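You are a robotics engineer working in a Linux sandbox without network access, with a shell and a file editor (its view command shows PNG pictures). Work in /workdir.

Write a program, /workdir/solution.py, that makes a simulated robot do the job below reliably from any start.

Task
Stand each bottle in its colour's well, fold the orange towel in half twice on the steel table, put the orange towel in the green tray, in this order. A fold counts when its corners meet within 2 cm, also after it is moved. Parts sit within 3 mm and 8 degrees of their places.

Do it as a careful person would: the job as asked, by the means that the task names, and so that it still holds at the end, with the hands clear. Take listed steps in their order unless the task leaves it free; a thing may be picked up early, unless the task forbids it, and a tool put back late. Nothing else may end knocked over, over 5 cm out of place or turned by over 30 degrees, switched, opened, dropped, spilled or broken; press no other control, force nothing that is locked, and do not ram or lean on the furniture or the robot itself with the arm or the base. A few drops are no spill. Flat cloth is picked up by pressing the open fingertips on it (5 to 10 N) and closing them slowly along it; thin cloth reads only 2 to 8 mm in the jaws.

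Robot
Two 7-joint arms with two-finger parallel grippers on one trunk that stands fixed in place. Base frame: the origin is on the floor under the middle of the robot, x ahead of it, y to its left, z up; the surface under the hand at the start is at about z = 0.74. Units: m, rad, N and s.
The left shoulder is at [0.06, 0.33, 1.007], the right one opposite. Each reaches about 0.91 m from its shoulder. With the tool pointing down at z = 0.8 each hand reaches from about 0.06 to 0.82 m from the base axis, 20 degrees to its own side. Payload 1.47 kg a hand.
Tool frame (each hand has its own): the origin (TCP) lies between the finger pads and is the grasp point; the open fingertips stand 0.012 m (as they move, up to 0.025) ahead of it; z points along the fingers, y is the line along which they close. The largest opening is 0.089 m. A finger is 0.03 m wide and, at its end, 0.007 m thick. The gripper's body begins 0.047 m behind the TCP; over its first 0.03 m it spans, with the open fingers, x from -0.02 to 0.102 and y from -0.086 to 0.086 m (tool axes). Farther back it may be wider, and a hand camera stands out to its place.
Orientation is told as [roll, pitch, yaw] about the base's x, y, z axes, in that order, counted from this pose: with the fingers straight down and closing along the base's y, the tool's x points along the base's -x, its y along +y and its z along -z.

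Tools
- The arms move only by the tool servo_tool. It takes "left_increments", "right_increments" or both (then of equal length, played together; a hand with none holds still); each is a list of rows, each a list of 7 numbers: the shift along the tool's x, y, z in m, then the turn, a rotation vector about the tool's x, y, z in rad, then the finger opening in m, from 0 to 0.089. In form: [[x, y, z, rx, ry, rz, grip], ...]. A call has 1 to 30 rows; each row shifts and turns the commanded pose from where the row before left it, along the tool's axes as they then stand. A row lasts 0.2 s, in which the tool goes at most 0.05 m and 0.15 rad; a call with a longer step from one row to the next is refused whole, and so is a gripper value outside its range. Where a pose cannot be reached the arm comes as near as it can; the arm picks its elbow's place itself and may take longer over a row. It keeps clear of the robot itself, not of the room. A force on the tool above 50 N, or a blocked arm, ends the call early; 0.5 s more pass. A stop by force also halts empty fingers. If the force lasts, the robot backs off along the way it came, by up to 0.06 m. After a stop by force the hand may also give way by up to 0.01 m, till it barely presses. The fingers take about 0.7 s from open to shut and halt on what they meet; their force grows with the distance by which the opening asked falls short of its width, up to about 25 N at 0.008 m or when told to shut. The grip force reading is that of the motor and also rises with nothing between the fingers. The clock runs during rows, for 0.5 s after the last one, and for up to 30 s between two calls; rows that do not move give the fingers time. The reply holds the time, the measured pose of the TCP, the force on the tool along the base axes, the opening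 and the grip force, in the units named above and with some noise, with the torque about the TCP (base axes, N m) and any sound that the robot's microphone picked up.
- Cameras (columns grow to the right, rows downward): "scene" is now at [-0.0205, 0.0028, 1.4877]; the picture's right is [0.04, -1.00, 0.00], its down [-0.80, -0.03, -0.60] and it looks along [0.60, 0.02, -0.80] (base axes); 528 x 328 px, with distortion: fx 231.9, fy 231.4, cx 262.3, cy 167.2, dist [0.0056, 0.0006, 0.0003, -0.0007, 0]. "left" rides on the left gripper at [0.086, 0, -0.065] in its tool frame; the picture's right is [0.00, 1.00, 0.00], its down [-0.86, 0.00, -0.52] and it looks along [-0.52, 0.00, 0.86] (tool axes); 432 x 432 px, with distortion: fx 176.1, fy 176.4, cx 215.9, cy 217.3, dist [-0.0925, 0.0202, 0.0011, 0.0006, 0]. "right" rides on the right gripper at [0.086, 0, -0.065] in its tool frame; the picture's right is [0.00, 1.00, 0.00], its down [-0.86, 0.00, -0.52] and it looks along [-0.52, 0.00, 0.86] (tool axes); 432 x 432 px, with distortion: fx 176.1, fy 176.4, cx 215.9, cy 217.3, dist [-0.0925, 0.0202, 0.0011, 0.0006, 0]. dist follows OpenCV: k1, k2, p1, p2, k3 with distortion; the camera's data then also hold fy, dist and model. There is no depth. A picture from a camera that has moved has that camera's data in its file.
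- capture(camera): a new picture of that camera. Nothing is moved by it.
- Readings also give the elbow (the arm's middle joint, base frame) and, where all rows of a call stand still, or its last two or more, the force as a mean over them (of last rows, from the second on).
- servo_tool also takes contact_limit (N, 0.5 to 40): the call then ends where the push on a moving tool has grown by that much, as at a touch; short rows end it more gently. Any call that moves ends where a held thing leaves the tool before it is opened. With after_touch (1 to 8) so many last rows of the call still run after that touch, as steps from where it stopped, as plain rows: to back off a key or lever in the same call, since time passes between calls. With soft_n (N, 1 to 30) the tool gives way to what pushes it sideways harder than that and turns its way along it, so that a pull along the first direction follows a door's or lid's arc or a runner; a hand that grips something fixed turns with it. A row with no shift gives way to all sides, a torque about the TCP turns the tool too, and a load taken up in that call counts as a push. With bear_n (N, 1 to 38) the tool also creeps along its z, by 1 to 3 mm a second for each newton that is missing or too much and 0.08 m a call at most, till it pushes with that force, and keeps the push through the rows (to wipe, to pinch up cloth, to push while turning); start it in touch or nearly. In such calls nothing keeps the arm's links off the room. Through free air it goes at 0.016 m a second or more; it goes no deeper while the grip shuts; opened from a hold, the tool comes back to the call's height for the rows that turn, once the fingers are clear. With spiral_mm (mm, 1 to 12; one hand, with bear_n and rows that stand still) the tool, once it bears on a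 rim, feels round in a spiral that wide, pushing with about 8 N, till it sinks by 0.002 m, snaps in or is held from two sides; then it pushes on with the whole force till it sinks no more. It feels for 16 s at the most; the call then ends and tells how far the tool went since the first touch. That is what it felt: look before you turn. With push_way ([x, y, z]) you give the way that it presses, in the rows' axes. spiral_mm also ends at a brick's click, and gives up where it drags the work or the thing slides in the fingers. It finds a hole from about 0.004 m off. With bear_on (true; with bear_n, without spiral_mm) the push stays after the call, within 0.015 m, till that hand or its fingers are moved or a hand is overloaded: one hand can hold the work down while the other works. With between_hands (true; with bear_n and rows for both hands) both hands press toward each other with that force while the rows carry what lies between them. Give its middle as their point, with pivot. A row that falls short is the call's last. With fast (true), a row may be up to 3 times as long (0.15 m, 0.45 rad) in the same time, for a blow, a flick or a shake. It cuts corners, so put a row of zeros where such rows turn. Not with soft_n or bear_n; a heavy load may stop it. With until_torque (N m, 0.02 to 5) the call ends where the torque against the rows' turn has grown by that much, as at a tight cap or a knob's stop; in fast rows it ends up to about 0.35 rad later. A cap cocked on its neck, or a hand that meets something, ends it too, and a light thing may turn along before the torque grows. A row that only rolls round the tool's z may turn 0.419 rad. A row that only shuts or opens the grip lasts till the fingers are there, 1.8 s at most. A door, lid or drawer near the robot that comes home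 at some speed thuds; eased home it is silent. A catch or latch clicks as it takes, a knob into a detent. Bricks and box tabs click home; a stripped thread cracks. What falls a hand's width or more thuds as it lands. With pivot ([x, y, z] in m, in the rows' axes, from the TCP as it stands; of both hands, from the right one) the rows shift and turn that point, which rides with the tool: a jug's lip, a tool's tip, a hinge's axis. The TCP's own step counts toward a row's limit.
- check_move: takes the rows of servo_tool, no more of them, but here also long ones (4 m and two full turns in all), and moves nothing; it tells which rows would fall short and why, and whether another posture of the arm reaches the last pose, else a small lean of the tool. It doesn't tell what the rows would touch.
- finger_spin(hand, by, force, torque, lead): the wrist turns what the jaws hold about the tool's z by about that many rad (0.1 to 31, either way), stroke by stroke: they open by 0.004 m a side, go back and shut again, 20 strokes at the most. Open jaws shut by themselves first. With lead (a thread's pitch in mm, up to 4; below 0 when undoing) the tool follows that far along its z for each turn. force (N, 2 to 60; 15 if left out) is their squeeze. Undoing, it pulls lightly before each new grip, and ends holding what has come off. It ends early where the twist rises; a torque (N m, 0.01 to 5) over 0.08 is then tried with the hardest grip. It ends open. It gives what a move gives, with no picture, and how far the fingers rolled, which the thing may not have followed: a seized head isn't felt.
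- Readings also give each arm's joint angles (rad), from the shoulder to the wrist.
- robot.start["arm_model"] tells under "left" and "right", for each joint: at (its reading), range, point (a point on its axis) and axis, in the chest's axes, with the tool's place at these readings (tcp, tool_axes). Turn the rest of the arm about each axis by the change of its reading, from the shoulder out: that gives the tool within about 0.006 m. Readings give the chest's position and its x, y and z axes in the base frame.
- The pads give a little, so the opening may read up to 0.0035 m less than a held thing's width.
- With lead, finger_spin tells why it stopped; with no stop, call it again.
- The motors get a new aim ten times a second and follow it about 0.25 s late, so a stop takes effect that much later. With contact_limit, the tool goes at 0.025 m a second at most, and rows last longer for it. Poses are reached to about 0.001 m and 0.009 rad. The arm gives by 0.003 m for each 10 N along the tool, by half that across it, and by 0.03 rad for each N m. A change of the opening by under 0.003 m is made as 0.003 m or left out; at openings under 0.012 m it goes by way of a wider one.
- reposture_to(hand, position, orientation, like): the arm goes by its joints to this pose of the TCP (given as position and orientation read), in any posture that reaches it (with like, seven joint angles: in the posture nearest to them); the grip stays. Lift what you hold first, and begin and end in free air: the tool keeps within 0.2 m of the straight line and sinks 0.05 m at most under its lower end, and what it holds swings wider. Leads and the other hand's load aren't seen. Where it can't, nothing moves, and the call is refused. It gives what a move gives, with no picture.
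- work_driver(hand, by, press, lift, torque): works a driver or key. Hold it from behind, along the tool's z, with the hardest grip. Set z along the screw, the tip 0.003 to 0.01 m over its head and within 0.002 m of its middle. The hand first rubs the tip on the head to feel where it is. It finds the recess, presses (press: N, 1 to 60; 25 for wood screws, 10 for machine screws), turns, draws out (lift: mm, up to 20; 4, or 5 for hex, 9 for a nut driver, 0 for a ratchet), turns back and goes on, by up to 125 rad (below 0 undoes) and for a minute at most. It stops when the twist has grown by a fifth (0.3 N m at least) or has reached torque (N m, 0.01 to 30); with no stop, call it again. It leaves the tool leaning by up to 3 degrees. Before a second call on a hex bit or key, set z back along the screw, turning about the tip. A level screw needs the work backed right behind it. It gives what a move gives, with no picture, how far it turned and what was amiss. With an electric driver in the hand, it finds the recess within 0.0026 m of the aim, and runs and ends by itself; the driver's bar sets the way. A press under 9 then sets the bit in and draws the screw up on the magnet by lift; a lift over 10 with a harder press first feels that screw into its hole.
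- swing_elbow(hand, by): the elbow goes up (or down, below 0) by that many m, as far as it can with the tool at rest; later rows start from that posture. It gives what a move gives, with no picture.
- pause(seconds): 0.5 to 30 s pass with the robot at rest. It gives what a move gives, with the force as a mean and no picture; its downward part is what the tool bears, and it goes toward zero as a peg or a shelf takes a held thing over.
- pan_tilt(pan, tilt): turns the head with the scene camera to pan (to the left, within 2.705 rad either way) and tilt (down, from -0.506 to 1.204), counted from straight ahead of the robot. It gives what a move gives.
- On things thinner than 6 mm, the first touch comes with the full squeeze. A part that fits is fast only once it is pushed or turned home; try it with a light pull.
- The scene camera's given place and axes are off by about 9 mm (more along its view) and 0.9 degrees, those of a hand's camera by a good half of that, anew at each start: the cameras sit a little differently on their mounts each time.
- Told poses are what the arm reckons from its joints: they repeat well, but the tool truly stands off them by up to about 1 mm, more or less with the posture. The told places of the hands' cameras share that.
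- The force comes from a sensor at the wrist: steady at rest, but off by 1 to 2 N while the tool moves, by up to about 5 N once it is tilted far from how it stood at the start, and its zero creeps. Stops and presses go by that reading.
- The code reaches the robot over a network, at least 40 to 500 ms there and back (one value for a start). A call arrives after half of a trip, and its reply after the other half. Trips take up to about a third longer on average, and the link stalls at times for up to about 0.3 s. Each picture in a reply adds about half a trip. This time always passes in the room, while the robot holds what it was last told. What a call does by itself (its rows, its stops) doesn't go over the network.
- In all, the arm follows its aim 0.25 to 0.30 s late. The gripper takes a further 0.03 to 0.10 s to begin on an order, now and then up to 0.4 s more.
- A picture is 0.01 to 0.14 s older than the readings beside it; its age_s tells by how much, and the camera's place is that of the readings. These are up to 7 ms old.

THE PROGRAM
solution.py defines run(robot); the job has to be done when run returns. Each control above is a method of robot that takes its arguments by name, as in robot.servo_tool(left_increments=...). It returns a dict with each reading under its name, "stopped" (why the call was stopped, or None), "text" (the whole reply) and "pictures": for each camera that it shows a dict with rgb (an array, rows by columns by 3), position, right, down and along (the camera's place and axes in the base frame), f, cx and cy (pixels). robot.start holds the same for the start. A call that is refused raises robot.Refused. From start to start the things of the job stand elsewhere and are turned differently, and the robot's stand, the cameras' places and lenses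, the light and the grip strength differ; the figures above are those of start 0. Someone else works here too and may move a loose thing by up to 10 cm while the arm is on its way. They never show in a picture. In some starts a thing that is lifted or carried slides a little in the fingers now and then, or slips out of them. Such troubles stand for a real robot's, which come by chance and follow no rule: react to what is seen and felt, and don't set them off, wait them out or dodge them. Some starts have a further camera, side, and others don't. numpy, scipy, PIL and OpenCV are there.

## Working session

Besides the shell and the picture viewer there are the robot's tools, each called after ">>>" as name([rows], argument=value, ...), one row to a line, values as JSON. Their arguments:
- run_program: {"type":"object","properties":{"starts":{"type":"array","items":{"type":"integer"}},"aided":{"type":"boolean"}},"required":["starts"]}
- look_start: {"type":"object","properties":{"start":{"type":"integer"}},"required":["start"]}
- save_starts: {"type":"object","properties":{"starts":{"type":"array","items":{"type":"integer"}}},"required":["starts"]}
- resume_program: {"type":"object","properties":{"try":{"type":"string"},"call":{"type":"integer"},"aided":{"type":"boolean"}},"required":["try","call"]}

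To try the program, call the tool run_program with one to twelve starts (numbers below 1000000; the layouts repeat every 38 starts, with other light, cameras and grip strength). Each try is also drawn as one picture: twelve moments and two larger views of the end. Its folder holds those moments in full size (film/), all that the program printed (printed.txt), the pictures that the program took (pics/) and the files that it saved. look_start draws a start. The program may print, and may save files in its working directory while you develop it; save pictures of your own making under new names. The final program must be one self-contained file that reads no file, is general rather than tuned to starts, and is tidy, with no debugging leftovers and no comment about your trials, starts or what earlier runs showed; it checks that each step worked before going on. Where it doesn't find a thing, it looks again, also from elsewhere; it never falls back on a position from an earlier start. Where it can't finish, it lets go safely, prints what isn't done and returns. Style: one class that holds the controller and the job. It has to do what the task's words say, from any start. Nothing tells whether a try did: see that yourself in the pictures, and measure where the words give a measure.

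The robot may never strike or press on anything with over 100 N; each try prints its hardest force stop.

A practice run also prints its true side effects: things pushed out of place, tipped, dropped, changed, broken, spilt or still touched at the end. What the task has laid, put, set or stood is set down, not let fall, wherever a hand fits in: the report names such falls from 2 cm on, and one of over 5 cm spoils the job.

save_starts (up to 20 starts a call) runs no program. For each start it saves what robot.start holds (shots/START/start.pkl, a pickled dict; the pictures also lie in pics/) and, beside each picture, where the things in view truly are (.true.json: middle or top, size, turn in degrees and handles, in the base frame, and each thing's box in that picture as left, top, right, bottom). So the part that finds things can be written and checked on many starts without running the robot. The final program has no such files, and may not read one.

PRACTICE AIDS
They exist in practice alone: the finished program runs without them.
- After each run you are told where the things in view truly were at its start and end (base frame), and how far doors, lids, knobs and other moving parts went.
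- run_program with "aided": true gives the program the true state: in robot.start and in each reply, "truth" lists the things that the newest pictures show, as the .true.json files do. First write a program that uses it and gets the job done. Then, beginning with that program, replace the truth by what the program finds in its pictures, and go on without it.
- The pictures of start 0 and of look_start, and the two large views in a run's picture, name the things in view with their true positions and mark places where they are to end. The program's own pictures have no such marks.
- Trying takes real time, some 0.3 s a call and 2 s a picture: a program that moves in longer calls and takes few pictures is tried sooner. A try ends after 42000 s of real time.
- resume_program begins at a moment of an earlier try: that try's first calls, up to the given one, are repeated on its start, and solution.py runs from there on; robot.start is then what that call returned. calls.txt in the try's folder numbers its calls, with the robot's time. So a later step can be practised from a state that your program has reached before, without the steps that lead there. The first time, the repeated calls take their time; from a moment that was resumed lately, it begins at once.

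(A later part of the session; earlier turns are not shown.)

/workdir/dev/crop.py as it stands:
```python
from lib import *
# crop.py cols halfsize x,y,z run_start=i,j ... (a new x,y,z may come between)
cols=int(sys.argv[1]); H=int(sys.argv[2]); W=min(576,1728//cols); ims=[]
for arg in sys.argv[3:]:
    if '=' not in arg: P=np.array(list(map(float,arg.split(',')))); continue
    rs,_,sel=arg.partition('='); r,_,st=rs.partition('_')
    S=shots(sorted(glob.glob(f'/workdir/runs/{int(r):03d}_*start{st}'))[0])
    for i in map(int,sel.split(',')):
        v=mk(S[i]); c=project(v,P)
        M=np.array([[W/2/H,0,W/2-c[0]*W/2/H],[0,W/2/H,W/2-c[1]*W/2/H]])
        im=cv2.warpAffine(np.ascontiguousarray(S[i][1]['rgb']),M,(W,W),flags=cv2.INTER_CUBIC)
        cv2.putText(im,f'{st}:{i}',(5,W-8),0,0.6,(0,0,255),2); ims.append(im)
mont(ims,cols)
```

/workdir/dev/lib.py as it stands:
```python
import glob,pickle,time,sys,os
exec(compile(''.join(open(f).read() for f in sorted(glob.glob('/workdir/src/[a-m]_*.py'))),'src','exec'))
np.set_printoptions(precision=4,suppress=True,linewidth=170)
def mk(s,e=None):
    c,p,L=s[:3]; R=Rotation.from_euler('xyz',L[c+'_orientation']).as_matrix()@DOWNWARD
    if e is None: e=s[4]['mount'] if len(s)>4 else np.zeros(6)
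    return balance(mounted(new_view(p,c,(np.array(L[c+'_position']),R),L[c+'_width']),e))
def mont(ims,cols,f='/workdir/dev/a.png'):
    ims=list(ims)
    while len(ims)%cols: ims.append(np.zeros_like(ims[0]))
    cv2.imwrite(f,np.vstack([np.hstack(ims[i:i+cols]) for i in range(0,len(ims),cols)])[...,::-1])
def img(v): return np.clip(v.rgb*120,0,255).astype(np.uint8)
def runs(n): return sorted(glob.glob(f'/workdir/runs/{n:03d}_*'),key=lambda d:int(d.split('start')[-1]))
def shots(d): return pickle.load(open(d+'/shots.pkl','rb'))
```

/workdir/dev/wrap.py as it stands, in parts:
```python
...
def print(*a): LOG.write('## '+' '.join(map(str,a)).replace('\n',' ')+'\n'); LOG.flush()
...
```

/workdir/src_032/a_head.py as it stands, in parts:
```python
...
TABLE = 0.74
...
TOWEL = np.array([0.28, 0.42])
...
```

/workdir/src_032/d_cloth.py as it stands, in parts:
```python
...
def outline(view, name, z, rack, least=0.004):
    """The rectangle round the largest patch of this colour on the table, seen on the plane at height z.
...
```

View /workdir/dev/a.png

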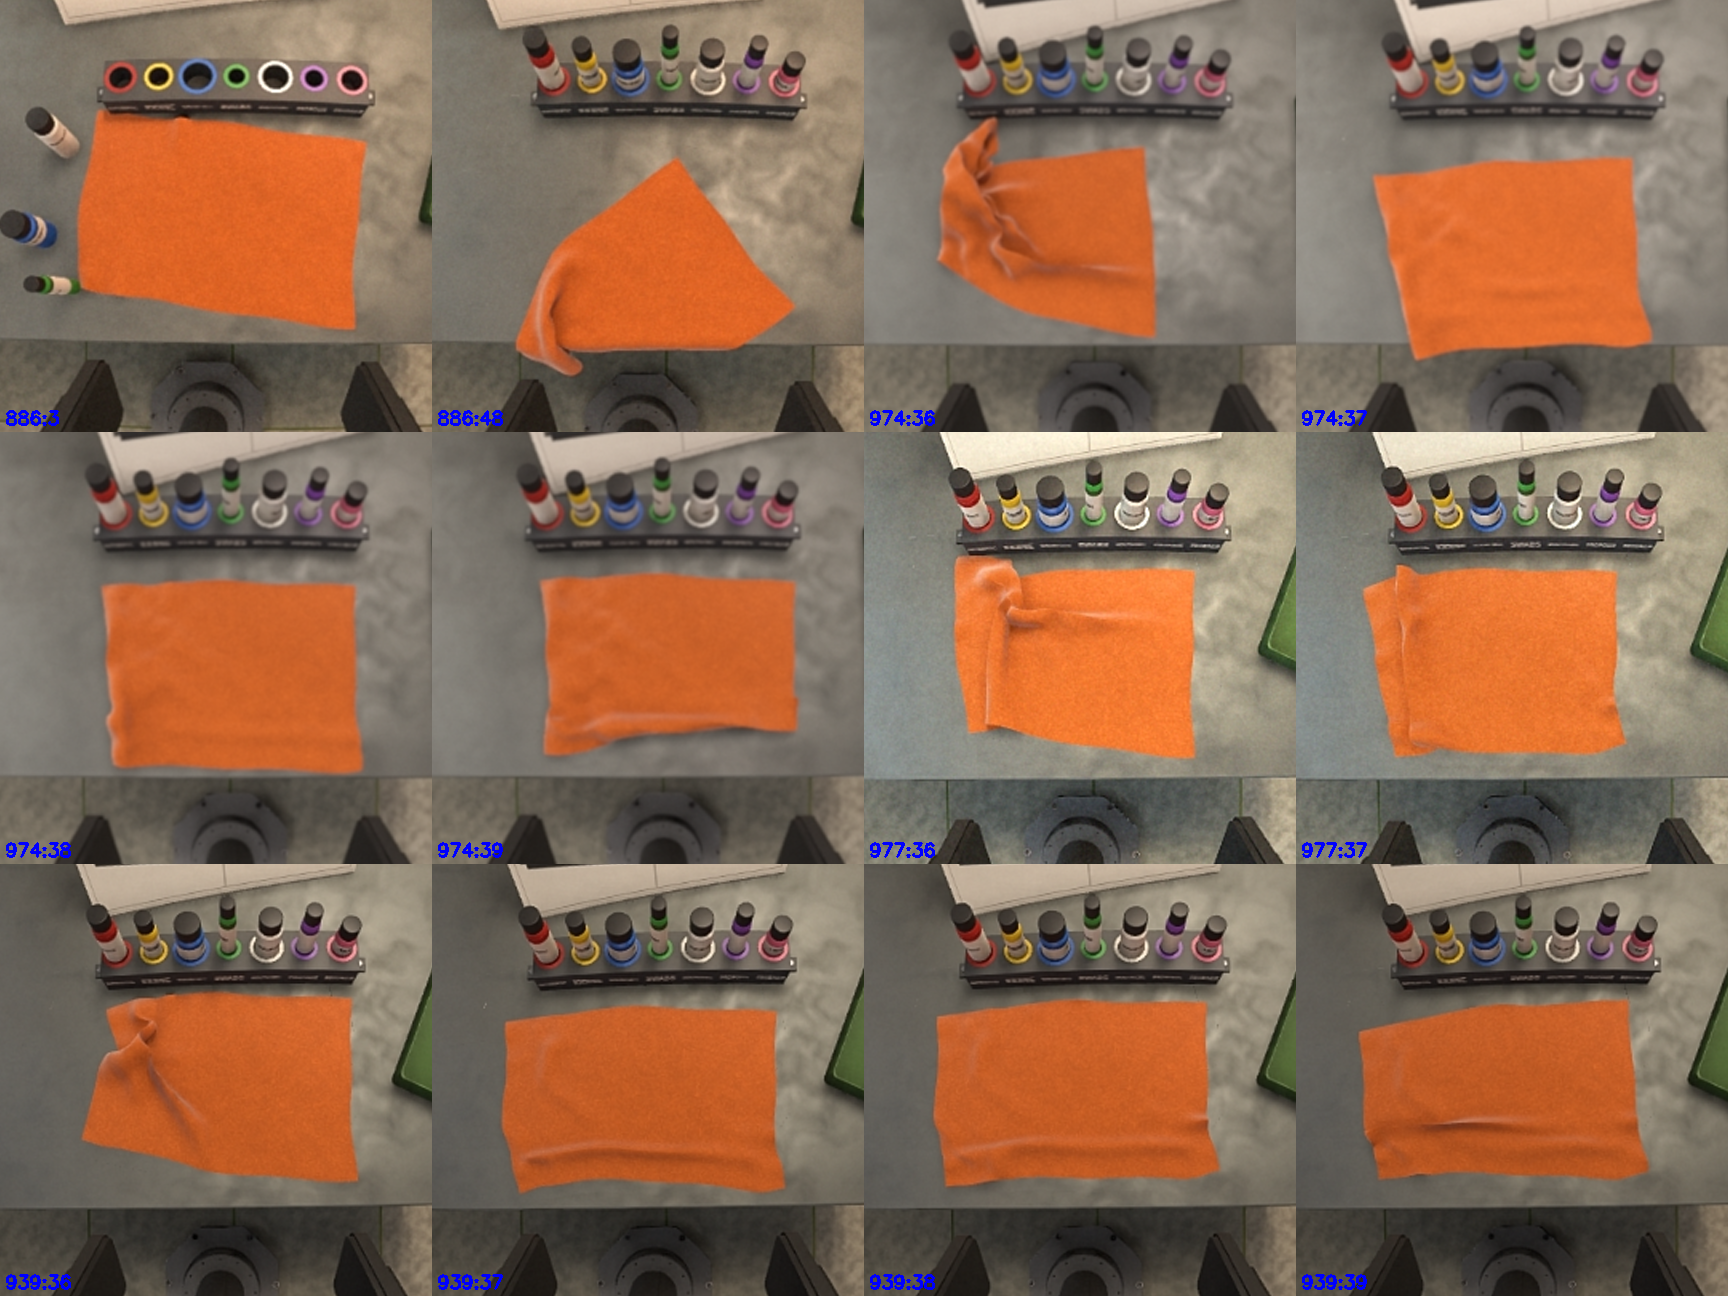

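```bash
cd /workdir/dev; python3 crop.py 4 140 0.58,-0.1,0.74 33_544=4,38,39,40 33_620=3,4,53,54 33_582=4,44,45,46
```

```text
(no output)
```

View /workdir/dev/a.png

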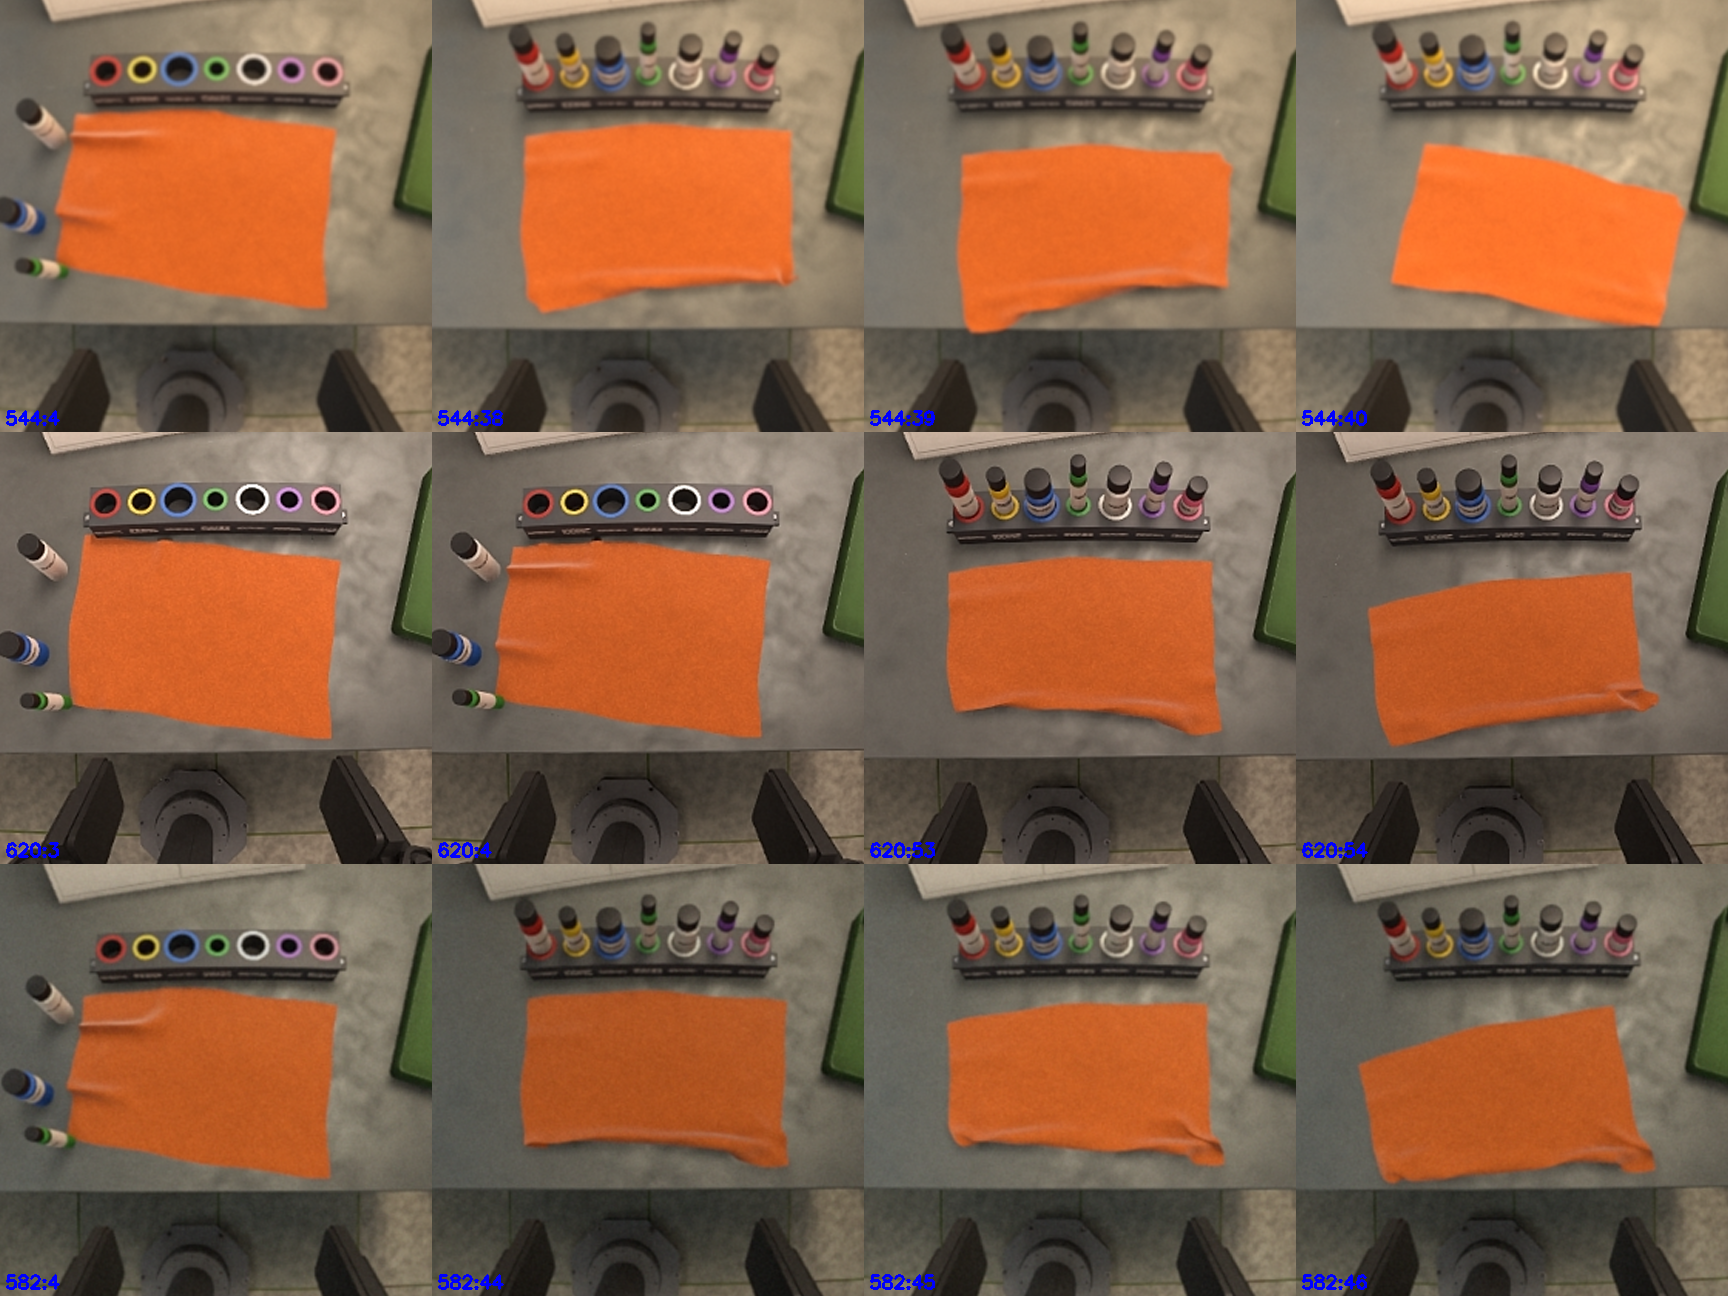

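```bash
cd /workdir; for f in dev/exp25.py dev/exp26.py dev/exp27.py dev/exp28.py; do echo "#### $f"; cat $f | cut -c1-220; done | head -170
```

```text
#### dev/exp25.py
RNG=np.random.default_rng()
class Exp(Job):
    def peek(self,tag):
        self.reposture('left',(at(self.S+[-.17,-.02,0],.86),tool(0,.95)))
        view=self.look('left')
        C=np.array([t for t in self.robot.shots[-1][3] if 'towel' in t['name']][0]['own_corners'])-self.R
        print('RES',tag,'pic',len(self.robot.shots)-1,(C*1000).round().astype(int).tolist())
    def tip(self):
        p,a=self.pose('left'); return p+a[:,2]*.02
    def tug(self,way,axes,top=40):
        # go round the snag at a slack distance, then pull along the way
        way=unit(np.array(way,float)); L=self.L-.012
        p=self.S+way*L; p[0]=min(p[0],self.R[0]-.056+(.012 if p[2]>.785 else 0)); p[2]=max(p[2],TABLE+.007)
        self.move('left',tips_at(p,axes),speed=.01,rest=2); F=[]
        for i in range(22):
            p=p+way*.004
            if self.move('left',tips_at(p,axes),speed=.004,rest=2): F.append(self.state['stopped'][:50]); break
            f=np.array(self.state['left_ft_force'])-self.F0; F.append(int(round(-f@way)))
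            if np.linalg.norm(f)>top or not self.pinches('left'): break
        print('RES  tug',way.round(1),F,'f',f.round(0),'w',self.state['left_width'],'g',self.state['left_gripper_force'],'dist %.3f'%np.linalg.norm(self.tip()-self.S))
        return self.pinches('left') and np.linalg.norm(f)>3
    def work(self):
        tb=[t for t in self.state['truth'] if t['name']=='steel table'][0]['top']; self.R=R=np.array(tb); self.rack=np.r_[R[:2],RACK_TOP,0]
        self.S=S=R+[-.036,.14 if R[1]<-.02 else .182,.008]; self.park('right'); self.peek('start')
        axes=tool(0); self.L=.05; point=at(S-AHEAD*self.L,TABLE)
        self.move('left',(at(point,.86),axes),rest=3); self.F0=np.array(self.state['left_ft_force'])
        print('RES pinch',self.pinch({'left':(point,axes)},.047,8),self.state['left_width'])
        self.move('left',(self.pose('left')[0]+UP*.006,axes),speed=.004)
        ways=[(-1,0,.1),(-.1,0,1),(-.25,-1,.15),(-.7,0,.7)]
        first=int(RNG.integers(4))
        for i in range(4):
            if not self.tug(ways[(first+i)%4],axes): break
        self.move('left',tips_at(at(point,TABLE+.012),axes),speed=.01)
        self.fingers(['left'],.047); self.rise('left'); self.peek('end')
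def run(robot):
    spy=Spy(robot); job=spy.job=Exp(spy)
    try: job.work()
    except Exception: print('EXC',traceback.format_exc())
    print('wall',round(time.time()-T0)); pickle.dump(spy.shots,open('shots.pkl','wb'))
#### dev/exp26.py
RNG=np.random.default_rng()
class Exp(Job):
    def rack_the_bottles(self): pass
    def calibrate_cameras(self): pass
    def put_towel_in_tray(self): pass
    def first_fold(self): raise RuntimeError('enough')
    def G(self): return [(self.state[h+'_width'],self.state[h+'_gripper_force']) for h in HANDS]
    def pinch(self,aims,width,force):
        def over(point, gap): return at(point, TABLE + tip_reach(width) + gap)
        self.follow({hand: [(over(point, gap), axes) for gap in (0.05, 0.02, 0.012, 0.005)] for hand, (point, axes) in aims.items()}, width, speed=0.04)
        self.fingers(aims, width, rest=4, bear_n=force)
        widths = [*np.linspace(width, 0.013, int(np.ceil((width - 0.013) / 0.007)) + 1)[1:]]
        self.play({hand: [still(each)[0] for each in widths] for hand in aims}, bear_n=force,bear_on=True)
        self.fingers(aims,0.); print('RES V1',self.G())
        return all(map(self.pinches, aims))
    def squeeze(self):
        for name in RNG.permutation(['V2','V3','V4']):
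            weak=[h for h in HANDS if self.state[h+'_gripper_force']<15]
            if not weak: break
            if name=='V2': self.play({h:still(.008,1)+still(0.,3) for h in weak})
            if name=='V3': self.play({h:still(.004,1)+still(0.,3) for h in weak})
            if name=='V4': self.play({h:still(.013,2)+still(0.,3) for h in weak},bear_n=7)
            print('RES',name,self.G())
        return all(map(self.pinches,HANDS))
    def touches_rack(self):
        r=Job.touches_rack(self); C=np.array([t for t in self.robot.shots[-1][3] if 'towel' in t['name']][0]['own_corners'])-at(self.rack,TABLE)
        print('RES touches',r,'pic',len(self.robot.shots)-1,self.towel.size,round(self.towel.fill,3),(C*1000).round().astype(int).tolist()); return r
    def shift_both(self,*a,**k):
        r=Job.shift_both(self,*a,**k)
        if 'contact_limit' in k: print('RES tug',(r or '')[:100],[self.state[h+'_ft_force'] for h in HANDS],self.G())
        return r
def run(robot):
    spy=Spy(robot); job=spy.job=Exp(spy)
    try: job.work()
    except Exception: print('EXC',traceback.format_exc())
    print('wall',round(time.time()-T0)); pickle.dump(spy.shots,open('shots.pkl','wb'))
#### dev/exp27.py
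RNG=np.random.default_rng()
class Exp(Job):
    rise_by=float(RNG.choice([.4,1.]))
    def rack_the_bottles(self): print('RES rise',self.rise_by)
    def calibrate_cameras(self): pass
    def put_towel_in_tray(self): pass
    def second_fold(self): raise RuntimeError('enough')
    def G(self,hands): return [(self.state[h+'_width'],self.state[h+'_gripper_force']) for h in hands]
    def find_towel(self):
        r=Job.find_towel(self); C=np.array([t for t in self.robot.shots[-1][3] if 'towel' in t['name']][0]['own_corners'])-at(self.rack,TABLE)
        print('RES towel pic',len(self.robot.shots)-1,self.towel.size,round(self.towel.fill,3),(C*1000).round().astype(int).tolist()); return r
    def tug_free(self,hand,snag): print('RES snag',hand,snag-self.rack[:3]); Job.tug_free(self,hand,snag)
    F=[]
    def shift(self,hands,*a,**k):
        r=Job.shift(self,hands,*a,**k)
        if k.get('rest')==3: print('RES lift',[self.state[h+'_ft_force'] for h in hands],self.G(hands))
        if k.get('rest')==2: self.F.append(int(np.linalg.norm(self.force(hands[0]))) if not r else r[25:60])
        return r
    def unpinch(self,hands):
        print('RES unpinch',self.F,self.G(hands)); self.F=[]; Job.unpinch(self,hands)
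def run(robot):
    spy=Spy(robot); job=spy.job=Exp(spy)
    try: job.work()
    except Exception: print('EXC',traceback.format_exc())
    print('wall',round(time.time()-T0)); pickle.dump(spy.shots,open('shots.pkl','wb'))
#### dev/exp28.py
RNG=np.random.default_rng()
class Exp(Job):
    twist=float(RNG.choice([.6,1.1]))
    def rack_the_bottles(self): print('RES twist',self.twist)
    def calibrate_cameras(self): pass
    def put_towel_in_tray(self): pass
    def G(self,hands): return [(self.state[h+'_width'],self.state[h+'_gripper_force']) for h in hands]
    def C(self): return ((np.array([t for t in self.robot.shots[-1][3] if 'towel' in t['name']][0]['own_corners'])-at(self.rack,TABLE))*1000).round().astype(int).tolist()
    def find_towel(self):
        r=Job.find_towel(self); print('RES towel pic',len(self.robot.shots)-1,self.towel.size,round(self.towel.fill,3),self.C()); return r
    def drag_towel(self,hand,point,*a): print('RES drag',point-self.rack[:3],self.C()); Job.drag_towel(self,hand,point,*a)
    def tug_free(self,p): print('RES tug',p-self.rack[:3],'pic',len(self.robot.shots)-1,self.C()); Job.tug_free(self,p)
    F=[]
    def shift(self,hands,*a,**k):
        r=Job.shift(self,hands,*a,**k)
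        if k.get('rest')==2: self.F.append(int(np.linalg.norm(self.force(hands[0]))) if not r else r[25:60])
        return r
    def unpinch(self,hands):
        print('RES unpinch',self.F,self.G(hands)); self.F=[]; Job.unpinch(self,hands)
    def let_spread(self):
        if self.kind=='C':
            for hand in HANDS:
                p,a=self.pose(hand); self.release_end(hand,at(p,TABLE),-AHEAD,a,width=.03,back=.045)
        else:
            self.fingers(HANDS,.025 if self.kind=='B' else .047)
            self.shift(HANDS, UP * 0.01 - AHEAD * 0.015, UP * 0.13 - AHEAD * 0.015, speed=0.04)
    def fold_the_towel(self):
        self.find_towel()
        for self.kind in RNG.permutation(list('BCD')):
            if self.towel.size.prod()<.6*TOWEL.prod(): break
            self.flap,self.low={'B':(.028,.034),'C':(.035,.046),'D':(.028,.052)}[self.kind]
            print('RES spread',self.kind); self.spread_towel(); self.find_towel()
        if self.towel_is(TOWEL): self.first_fold(); self.find_towel()
def run(robot):
    spy=Spy(robot); job=spy.job=Exp(spy)
    try: job.work()
    except Exception: print('EXC',traceback.format_exc())
    print('wall',round(time.time()-T0)); pickle.dump(spy.shots,open('shots.pkl','wb'))
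```

```bash
cd /workdir; for d in runs/025_* ; do echo == $d $(( ${d##*start} % 38 )); grep -h RES $d/log.txt | cut -c8-200; done | head -70;  for d in runs/027_* ; do echo == $d $(( ${d##*start} % 38 )); grep -hE "RES (rise|unpinch)" $d/log.txt | cut -c8-200 | head -4; done
```

```text
== runs/025_start100 24
start pic 0 [[-342, -191, 1], [-63, -205, 1], [-33, 213, 1], [-311, 230, 1]]
pinch True 0.0048
 tug [-1.   0.   0.1] [0, 1, 2, 4, 8, 14, 24, 31, 0, 0, 0, 0, 0, 0, 0, 0, 1, 0, 0, 0, 0, 0] f [ 0. -0.  0.] w 0.0023 g 27.7 dist 0.126
end pic 1 [[-331, -174, 1], [-51, -176, 1], [-55, 221, 10], [-290, 247, 1]]
== runs/025_start103 27
start pic 0 [[-342, -208, 1], [-62, -223, 1], [-38, 190, 10], [-311, 213, 1]]
pinch True 0.002
 tug [-0.1  0.   1. ] [6, 5, 8, 13, 18, 17, 22, 24, 25, 25, 'stopped in row 6 (left hand): the arm was blocked;'] f [  8.  -6. -24.] w 0.002 g 27.8 dist 0.070
 tug [-0.2 -1.   0.1] [0, 1, 1, 0, 1, 1, 3, 8, 14, 12, 14, 17, 24, 33, 32, 33, 'stopped in row 4 (left hand): the arm was blocked;'] f [14. 30. -5.] w 0.0016 g 28.0 dist 0.099
 tug [-0.7  0.   0.7] [0, 1, 1, 1, 1, 1, 1, 1, 3, 4, 7, 14, 24, 1, 0, 1, 1, 0, 1, 1, 1, 1] f [ 0. -0. -1.] w 0.0016 g 27.9 dist 0.129
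end pic 1 [[-330, -151, 1], [-51, -182, 1], [-123, 158, 1], [-206, 249, 1]]
== runs/025_start24 24
start pic 0 [[-342, -191, 1], [-63, -205, 1], [-33, 213, 1], [-311, 230, 1]]
pinch True 0.0027
 tug [-0.7  0.   0.7] [1, 2, 2, 3, 3, 6, 10, 9, 9, 9, 9, 'stopped in row 3 (left hand): the held thing left '] f [ 8.  0. -6.] w 0.0004 g 0.1 dist 0.092
end pic 1 [[-328, -143, 1], [-47, -154, 1], [-26, 202, 5], [-244, 269, 1]]
== runs/025_start27 27
start pic 0 [[-342, -208, 1], [-62, -223, 1], [-38, 190, 10], [-311, 213, 1]]
pinch True 0.002
 tug [-0.1  0.   1. ] [12, 12, 13, 15, 18, 16, 19, 23, 25, 25, 'stopped in row 6 (left hand): the arm was blocked;'] f [  8.  -6. -24.] w 0.002 g 28.2 dist 0.071
 tug [-0.2 -1.   0.1] [0, 0, 1, 0, 1, 2, 4, 8, 15, 22, 29, 'stopped in row 5 (left hand): the arm was blocked;'] f [14. 27.  1.] w 0.002 g 28.0 dist 0.073
 tug [-0.7  0.   0.7] [0, 0, 0, 1, 1, 4, 13, 20, 29, 0, 0, 1, 0, 0, 0, 0, 0, 0, 0, 0, 0, 0] f [ 0.  0. -0.] w 0.002 g 27.9 dist 0.130
end pic 1 [[-324, -149, 1], [-45, -176, 1], [-81, 197, 9], [-208, 249, 1]]
== runs/025_start62 24
start pic 0 [[-342, -191, 1], [-63, -205, 1], [-33, 213, 1], [-311, 230, 1]]
pinch True 0.0045
 tug [-0.7  0.   0.7] [5, 2, 5, 9, 14, 18, 25, 29, 37, 0, 0, 0, 0, 0, 0, 0, 0, 0, 0, 0, 0, 0] f [ 0.  0. -0.] w 0.0019 g 24.9 dist 0.130
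end pic 1 [[-321, -152, 1], [-41, -143, 1], [-55, 240, 1], [-230, 250, 1]]
== runs/025_start65 27
start pic 0 [[-342, -208, 1], [-62, -223, 1], [-38, 190, 10], [-311, 213, 1]]
pinch True 0.0023
 tug [-1.   0.   0.1] [0, 0, 2, 5, 5, 5, 5, 5, 5, 5, 5, 5, 5, 6, 5, 6, 5, 5, 5, 5, 8, 15] f [14. -2. -2.] w 0.002 g 27.6 dist 0.123
 tug [-0.1  0.   1. ] [0, 0, 0, 0, 0, 0, 0, 0, 0, 1, 0, 1, 2, 4, 3, 4, 4, 6, 8, 13, 18, 22] f [  3.  -3. -22.] w 0.002 g 26.9 dist 0.125
 tug [-0.2 -1.   0.1] [4, 11] f [-15.  22.  41.] w 0.0016 g 26.5 dist 0.048
 tug [-0.7  0.   0.7] [0, 0, 0, 0, 0, 0, 0, 0, 0, 0, 0, 0, 0, 0, 0, 0, 1, 2, 3, 6, 10, 19] f [ 13.  -3. -13.] w 0.002 g 27.2 dist 0.126
end pic 1 [[-329, -96, 1], [-65, -191, 1], [-38, 160, 13], [-100, 240, 1]]
== runs/027_start100 24
rise 1.0
unpinch [] [(0.0036, 27.9), (0.0023, 28.0)]
unpinch [4, 7, 8, 10, 15, 20, 24, 28, 33, 35, 36, 37, 37, 37, 37, 37, 40, 40, 42, 36, 38, 38, 38, 38, 38] [(0.002, 27.8)]
unpinch [3, 2, 1, 3, 5, 8, 11, 15, 21, 26, 0] [(0.0029, 27.8)]
== runs/027_start103 27
rise 1.0
unpinch [] [(0.0023, 27.6), (0.0027, 3.5)]
unpinch [4, 3, 4, 8, 11, 15, 20, 23, 27, 31, 33, 35, 36, 37, 0] [(0.002, 28.1)]
unpinch [] [(0.0012, 27.9), (0.0047, 3.2)]
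== runs/027_start138 24
rise 1.0
unpinch [] [(0.0, 16.2), (0.0029, 6.8)]
== runs/027_start141 27
rise 0.4
unpinch [] [(0.0036, 8.9), (0.0026, 5.9)]
unpinch [6, 4, 5, 8, 11, 16, 20, 24, 28, 33, 35, 33, 35, 36, 37, 38, 38, 37, 39, 39, 39, 39, 41, 0] [(0.0026, 27.6)]
== runs/027_start24 24
rise 1.0
unpinch [] [(0.0039, 28.2), (0.0027, 3.3)]
unpinch [8, 9, 12, 14, 13, 13, 14, 13, 13, 14, 14, 12, 10, 11, 11, 12, 12, 'nd): the held thing left the tool; '] [(0.0, 0.0)]
unpinch [4, 2, 0, 0, 0, 0, 0, 0, 0, 0, 3, 4, 7, 9, 11, 12, 14, 19, 23, 20, 25, 30, 33, 35, 37] [(0.002, 28.4)]
== runs/027_start27 27
rise 0.4
unpinch [] [(0.0023, 27.8), (0.0026, 5.2)]
unpinch [7, 5, 6, 10, 14, 19, 25, 30, 32, 34, 36, 37, 37, 38, 39, 38, 41, 44, 39, 38, 37, 38, 38, 38, 37] [(0.002, 27.8)]
unpinch [6, 4, 3, 2, 5, 8, 13, 15, 17, 19, 23, 27, 33, 36, 34, 35, 0] [(0.0026, 27.7)]
== runs/027_start62 24
rise 0.4
unpinch [] [(0.0, 18.3), (0.0026, 25.2)]
unpinch [] [(0.0038, 25.2), (0.0029, 25.0)]
unpinch [5, 7, 11, 16, 22, 26, 27, 28, 29, 31, 32, 33, 33, 34, 33, 34, 35, 36, 35, 34, 33, 33, 34, 36, 39] [(0.0026, 24.6)]
== runs/027_start65 27
rise 0.4
unpinch [] [(0.0, 21.5), (0.0029, 4.1)]
```

```bash
cd /workdir/dev; cat lib.py | head -40; cat t28.py | head -40; ls ../runs/*/shots.pkl | cut -d/ -f3 | cut -c1-3 | uniq -c
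```

```text
import glob,pickle,time,sys,os
exec(compile(''.join(open(f).read() for f in sorted(glob.glob('/workdir/src/[a-m]_*.py'))),'src','exec'))
np.set_printoptions(precision=4,suppress=True,linewidth=170)
def mk(s,e=None):
    c,p,L=s[:3]; R=Rotation.from_euler('xyz',L[c+'_orientation']).as_matrix()@DOWNWARD
    if e is None: e=s[4]['mount'] if len(s)>4 else np.zeros(6)
    return balance(mounted(new_view(p,c,(np.array(L[c+'_position']),R),L[c+'_width']),e))
def mont(ims,cols,f='/workdir/dev/a.png'):
    ims=list(ims)
    while len(ims)%cols: ims.append(np.zeros_like(ims[0]))
    cv2.imwrite(f,np.vstack([np.hstack(ims[i:i+cols]) for i in range(0,len(ims),cols)])[...,::-1])
def img(v): return np.clip(v.rgb*120,0,255).astype(np.uint8)
def runs(n): return sorted(glob.glob(f'/workdir/runs/{n:03d}_*'),key=lambda d:int(d.split('start')[-1]))
def shots(d): return pickle.load(open(d+'/shots.pkl','rb'))
from lib import *
def corners(t): return np.array([at(t.border[np.argmax(t.border@(a*t.u+b*t.v))],TABLE) for a,b in((-1,-1),(1,-1),(1,1),(-1,1))])
def sides(C): return np.linalg.norm((C-np.roll(C,-1,0))[:,:2],axis=1)-np.tile(TOWEL,2)
for d in sorted(glob.glob('/workdir/runs/02[2-3]_*')+glob.glob('/workdir/runs/029_*')+glob.glob('/workdir/runs/028_*')):
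    try: S=shots(d)
    except Exception: continue
    I=[i for i,s in enumerate(S) if 'find_towel' in s[4]['where'] and 'fold_the_towel' in s[4]['where']]
    for i in I[:4]:
        v=mk(S[i]); t=outline(v,'towel',TABLE+.003,S[i][4]['rack'])
        if t is None or not t.whole or t.size[0]<.2: continue
        T=[x for x in S[i][3] or [] if 'towel' in x['name']]
        print(d[-13:].replace('_start',' '),int(d.split('start')[1])%38,i,((t.size-TOWEL)*1000).round().astype(int),round(t.fill,3),(sides(corners(t))*1000).round().astype(int),(sides(np.array(T[0]['own_corners']))*1000).round().astype(int) if T else '')
      1 004
      1 005
      3 006
      6 007
      1 008
     12 010
     12 011
     12 012
     12 013
     12 014
     12 015
     12 016
     12 017
     12 018
      2 019
     12 020
     12 021
     12 022
     12 023
     10 024
      6 025
      6 026
      8 027
      6 028
     12 029
      1 031
     12 032
     12 033
```

```bash
cd /workdir/dev; cat > t34.py <<'E'
from lib import *
def sides(C): return np.linalg.norm((C-np.roll(C,-1,0))[:,:2],axis=1)-np.tile(TOWEL,2)
R=[]
for d in sorted(sum([glob.glob(f'/workdir/runs/0{n}_*') for n in(18,20,21,22,23,24,29)],[])):
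    if int(d.split('start')[1])%38 in(12,24,27): continue
    try: S=shots(d)
    except Exception: continue
    I=[i for i,s in enumerate(S) if 'find_towel' in s[4]['where'] and 'fold_the_towel' in s[4]['where']]
    for i in I[:1]:
        v=mk(S[i]); t=outline(v,'towel',TABLE+.003,S[i][4]['rack'])
        if t is None or not t.whole or t.size[0]<.2: continue
        T=[x for x in S[i][3] or [] if 'towel' in x['name']]
        a=sides(t.corners)*1000; b=sides(np.array(T[0]['own_corners']))*1000 if T else a*0
        R.append(np.r_[a,b])
        if (a<[-8,-13,-8,-13]).any(): print(d[-13:],int(d.split('start')[1])%38,a.round(),b.round())
R=np.array(R); print(len(R),R.mean(0).round(1),R.min(0).round(1),R.std(0).round(1))
E
python3 t34.py
```

```text
51 [-4.4 -6.7 -4.2 -2.8 -0.  -0.3 -0.4  2.6] [ -6.1 -12.9  -8.   -6.   -2.   -6.9  -5.    0. ] [1.6 3.4 1.9 1.8 0.6 3.  1.1 0.6]
```

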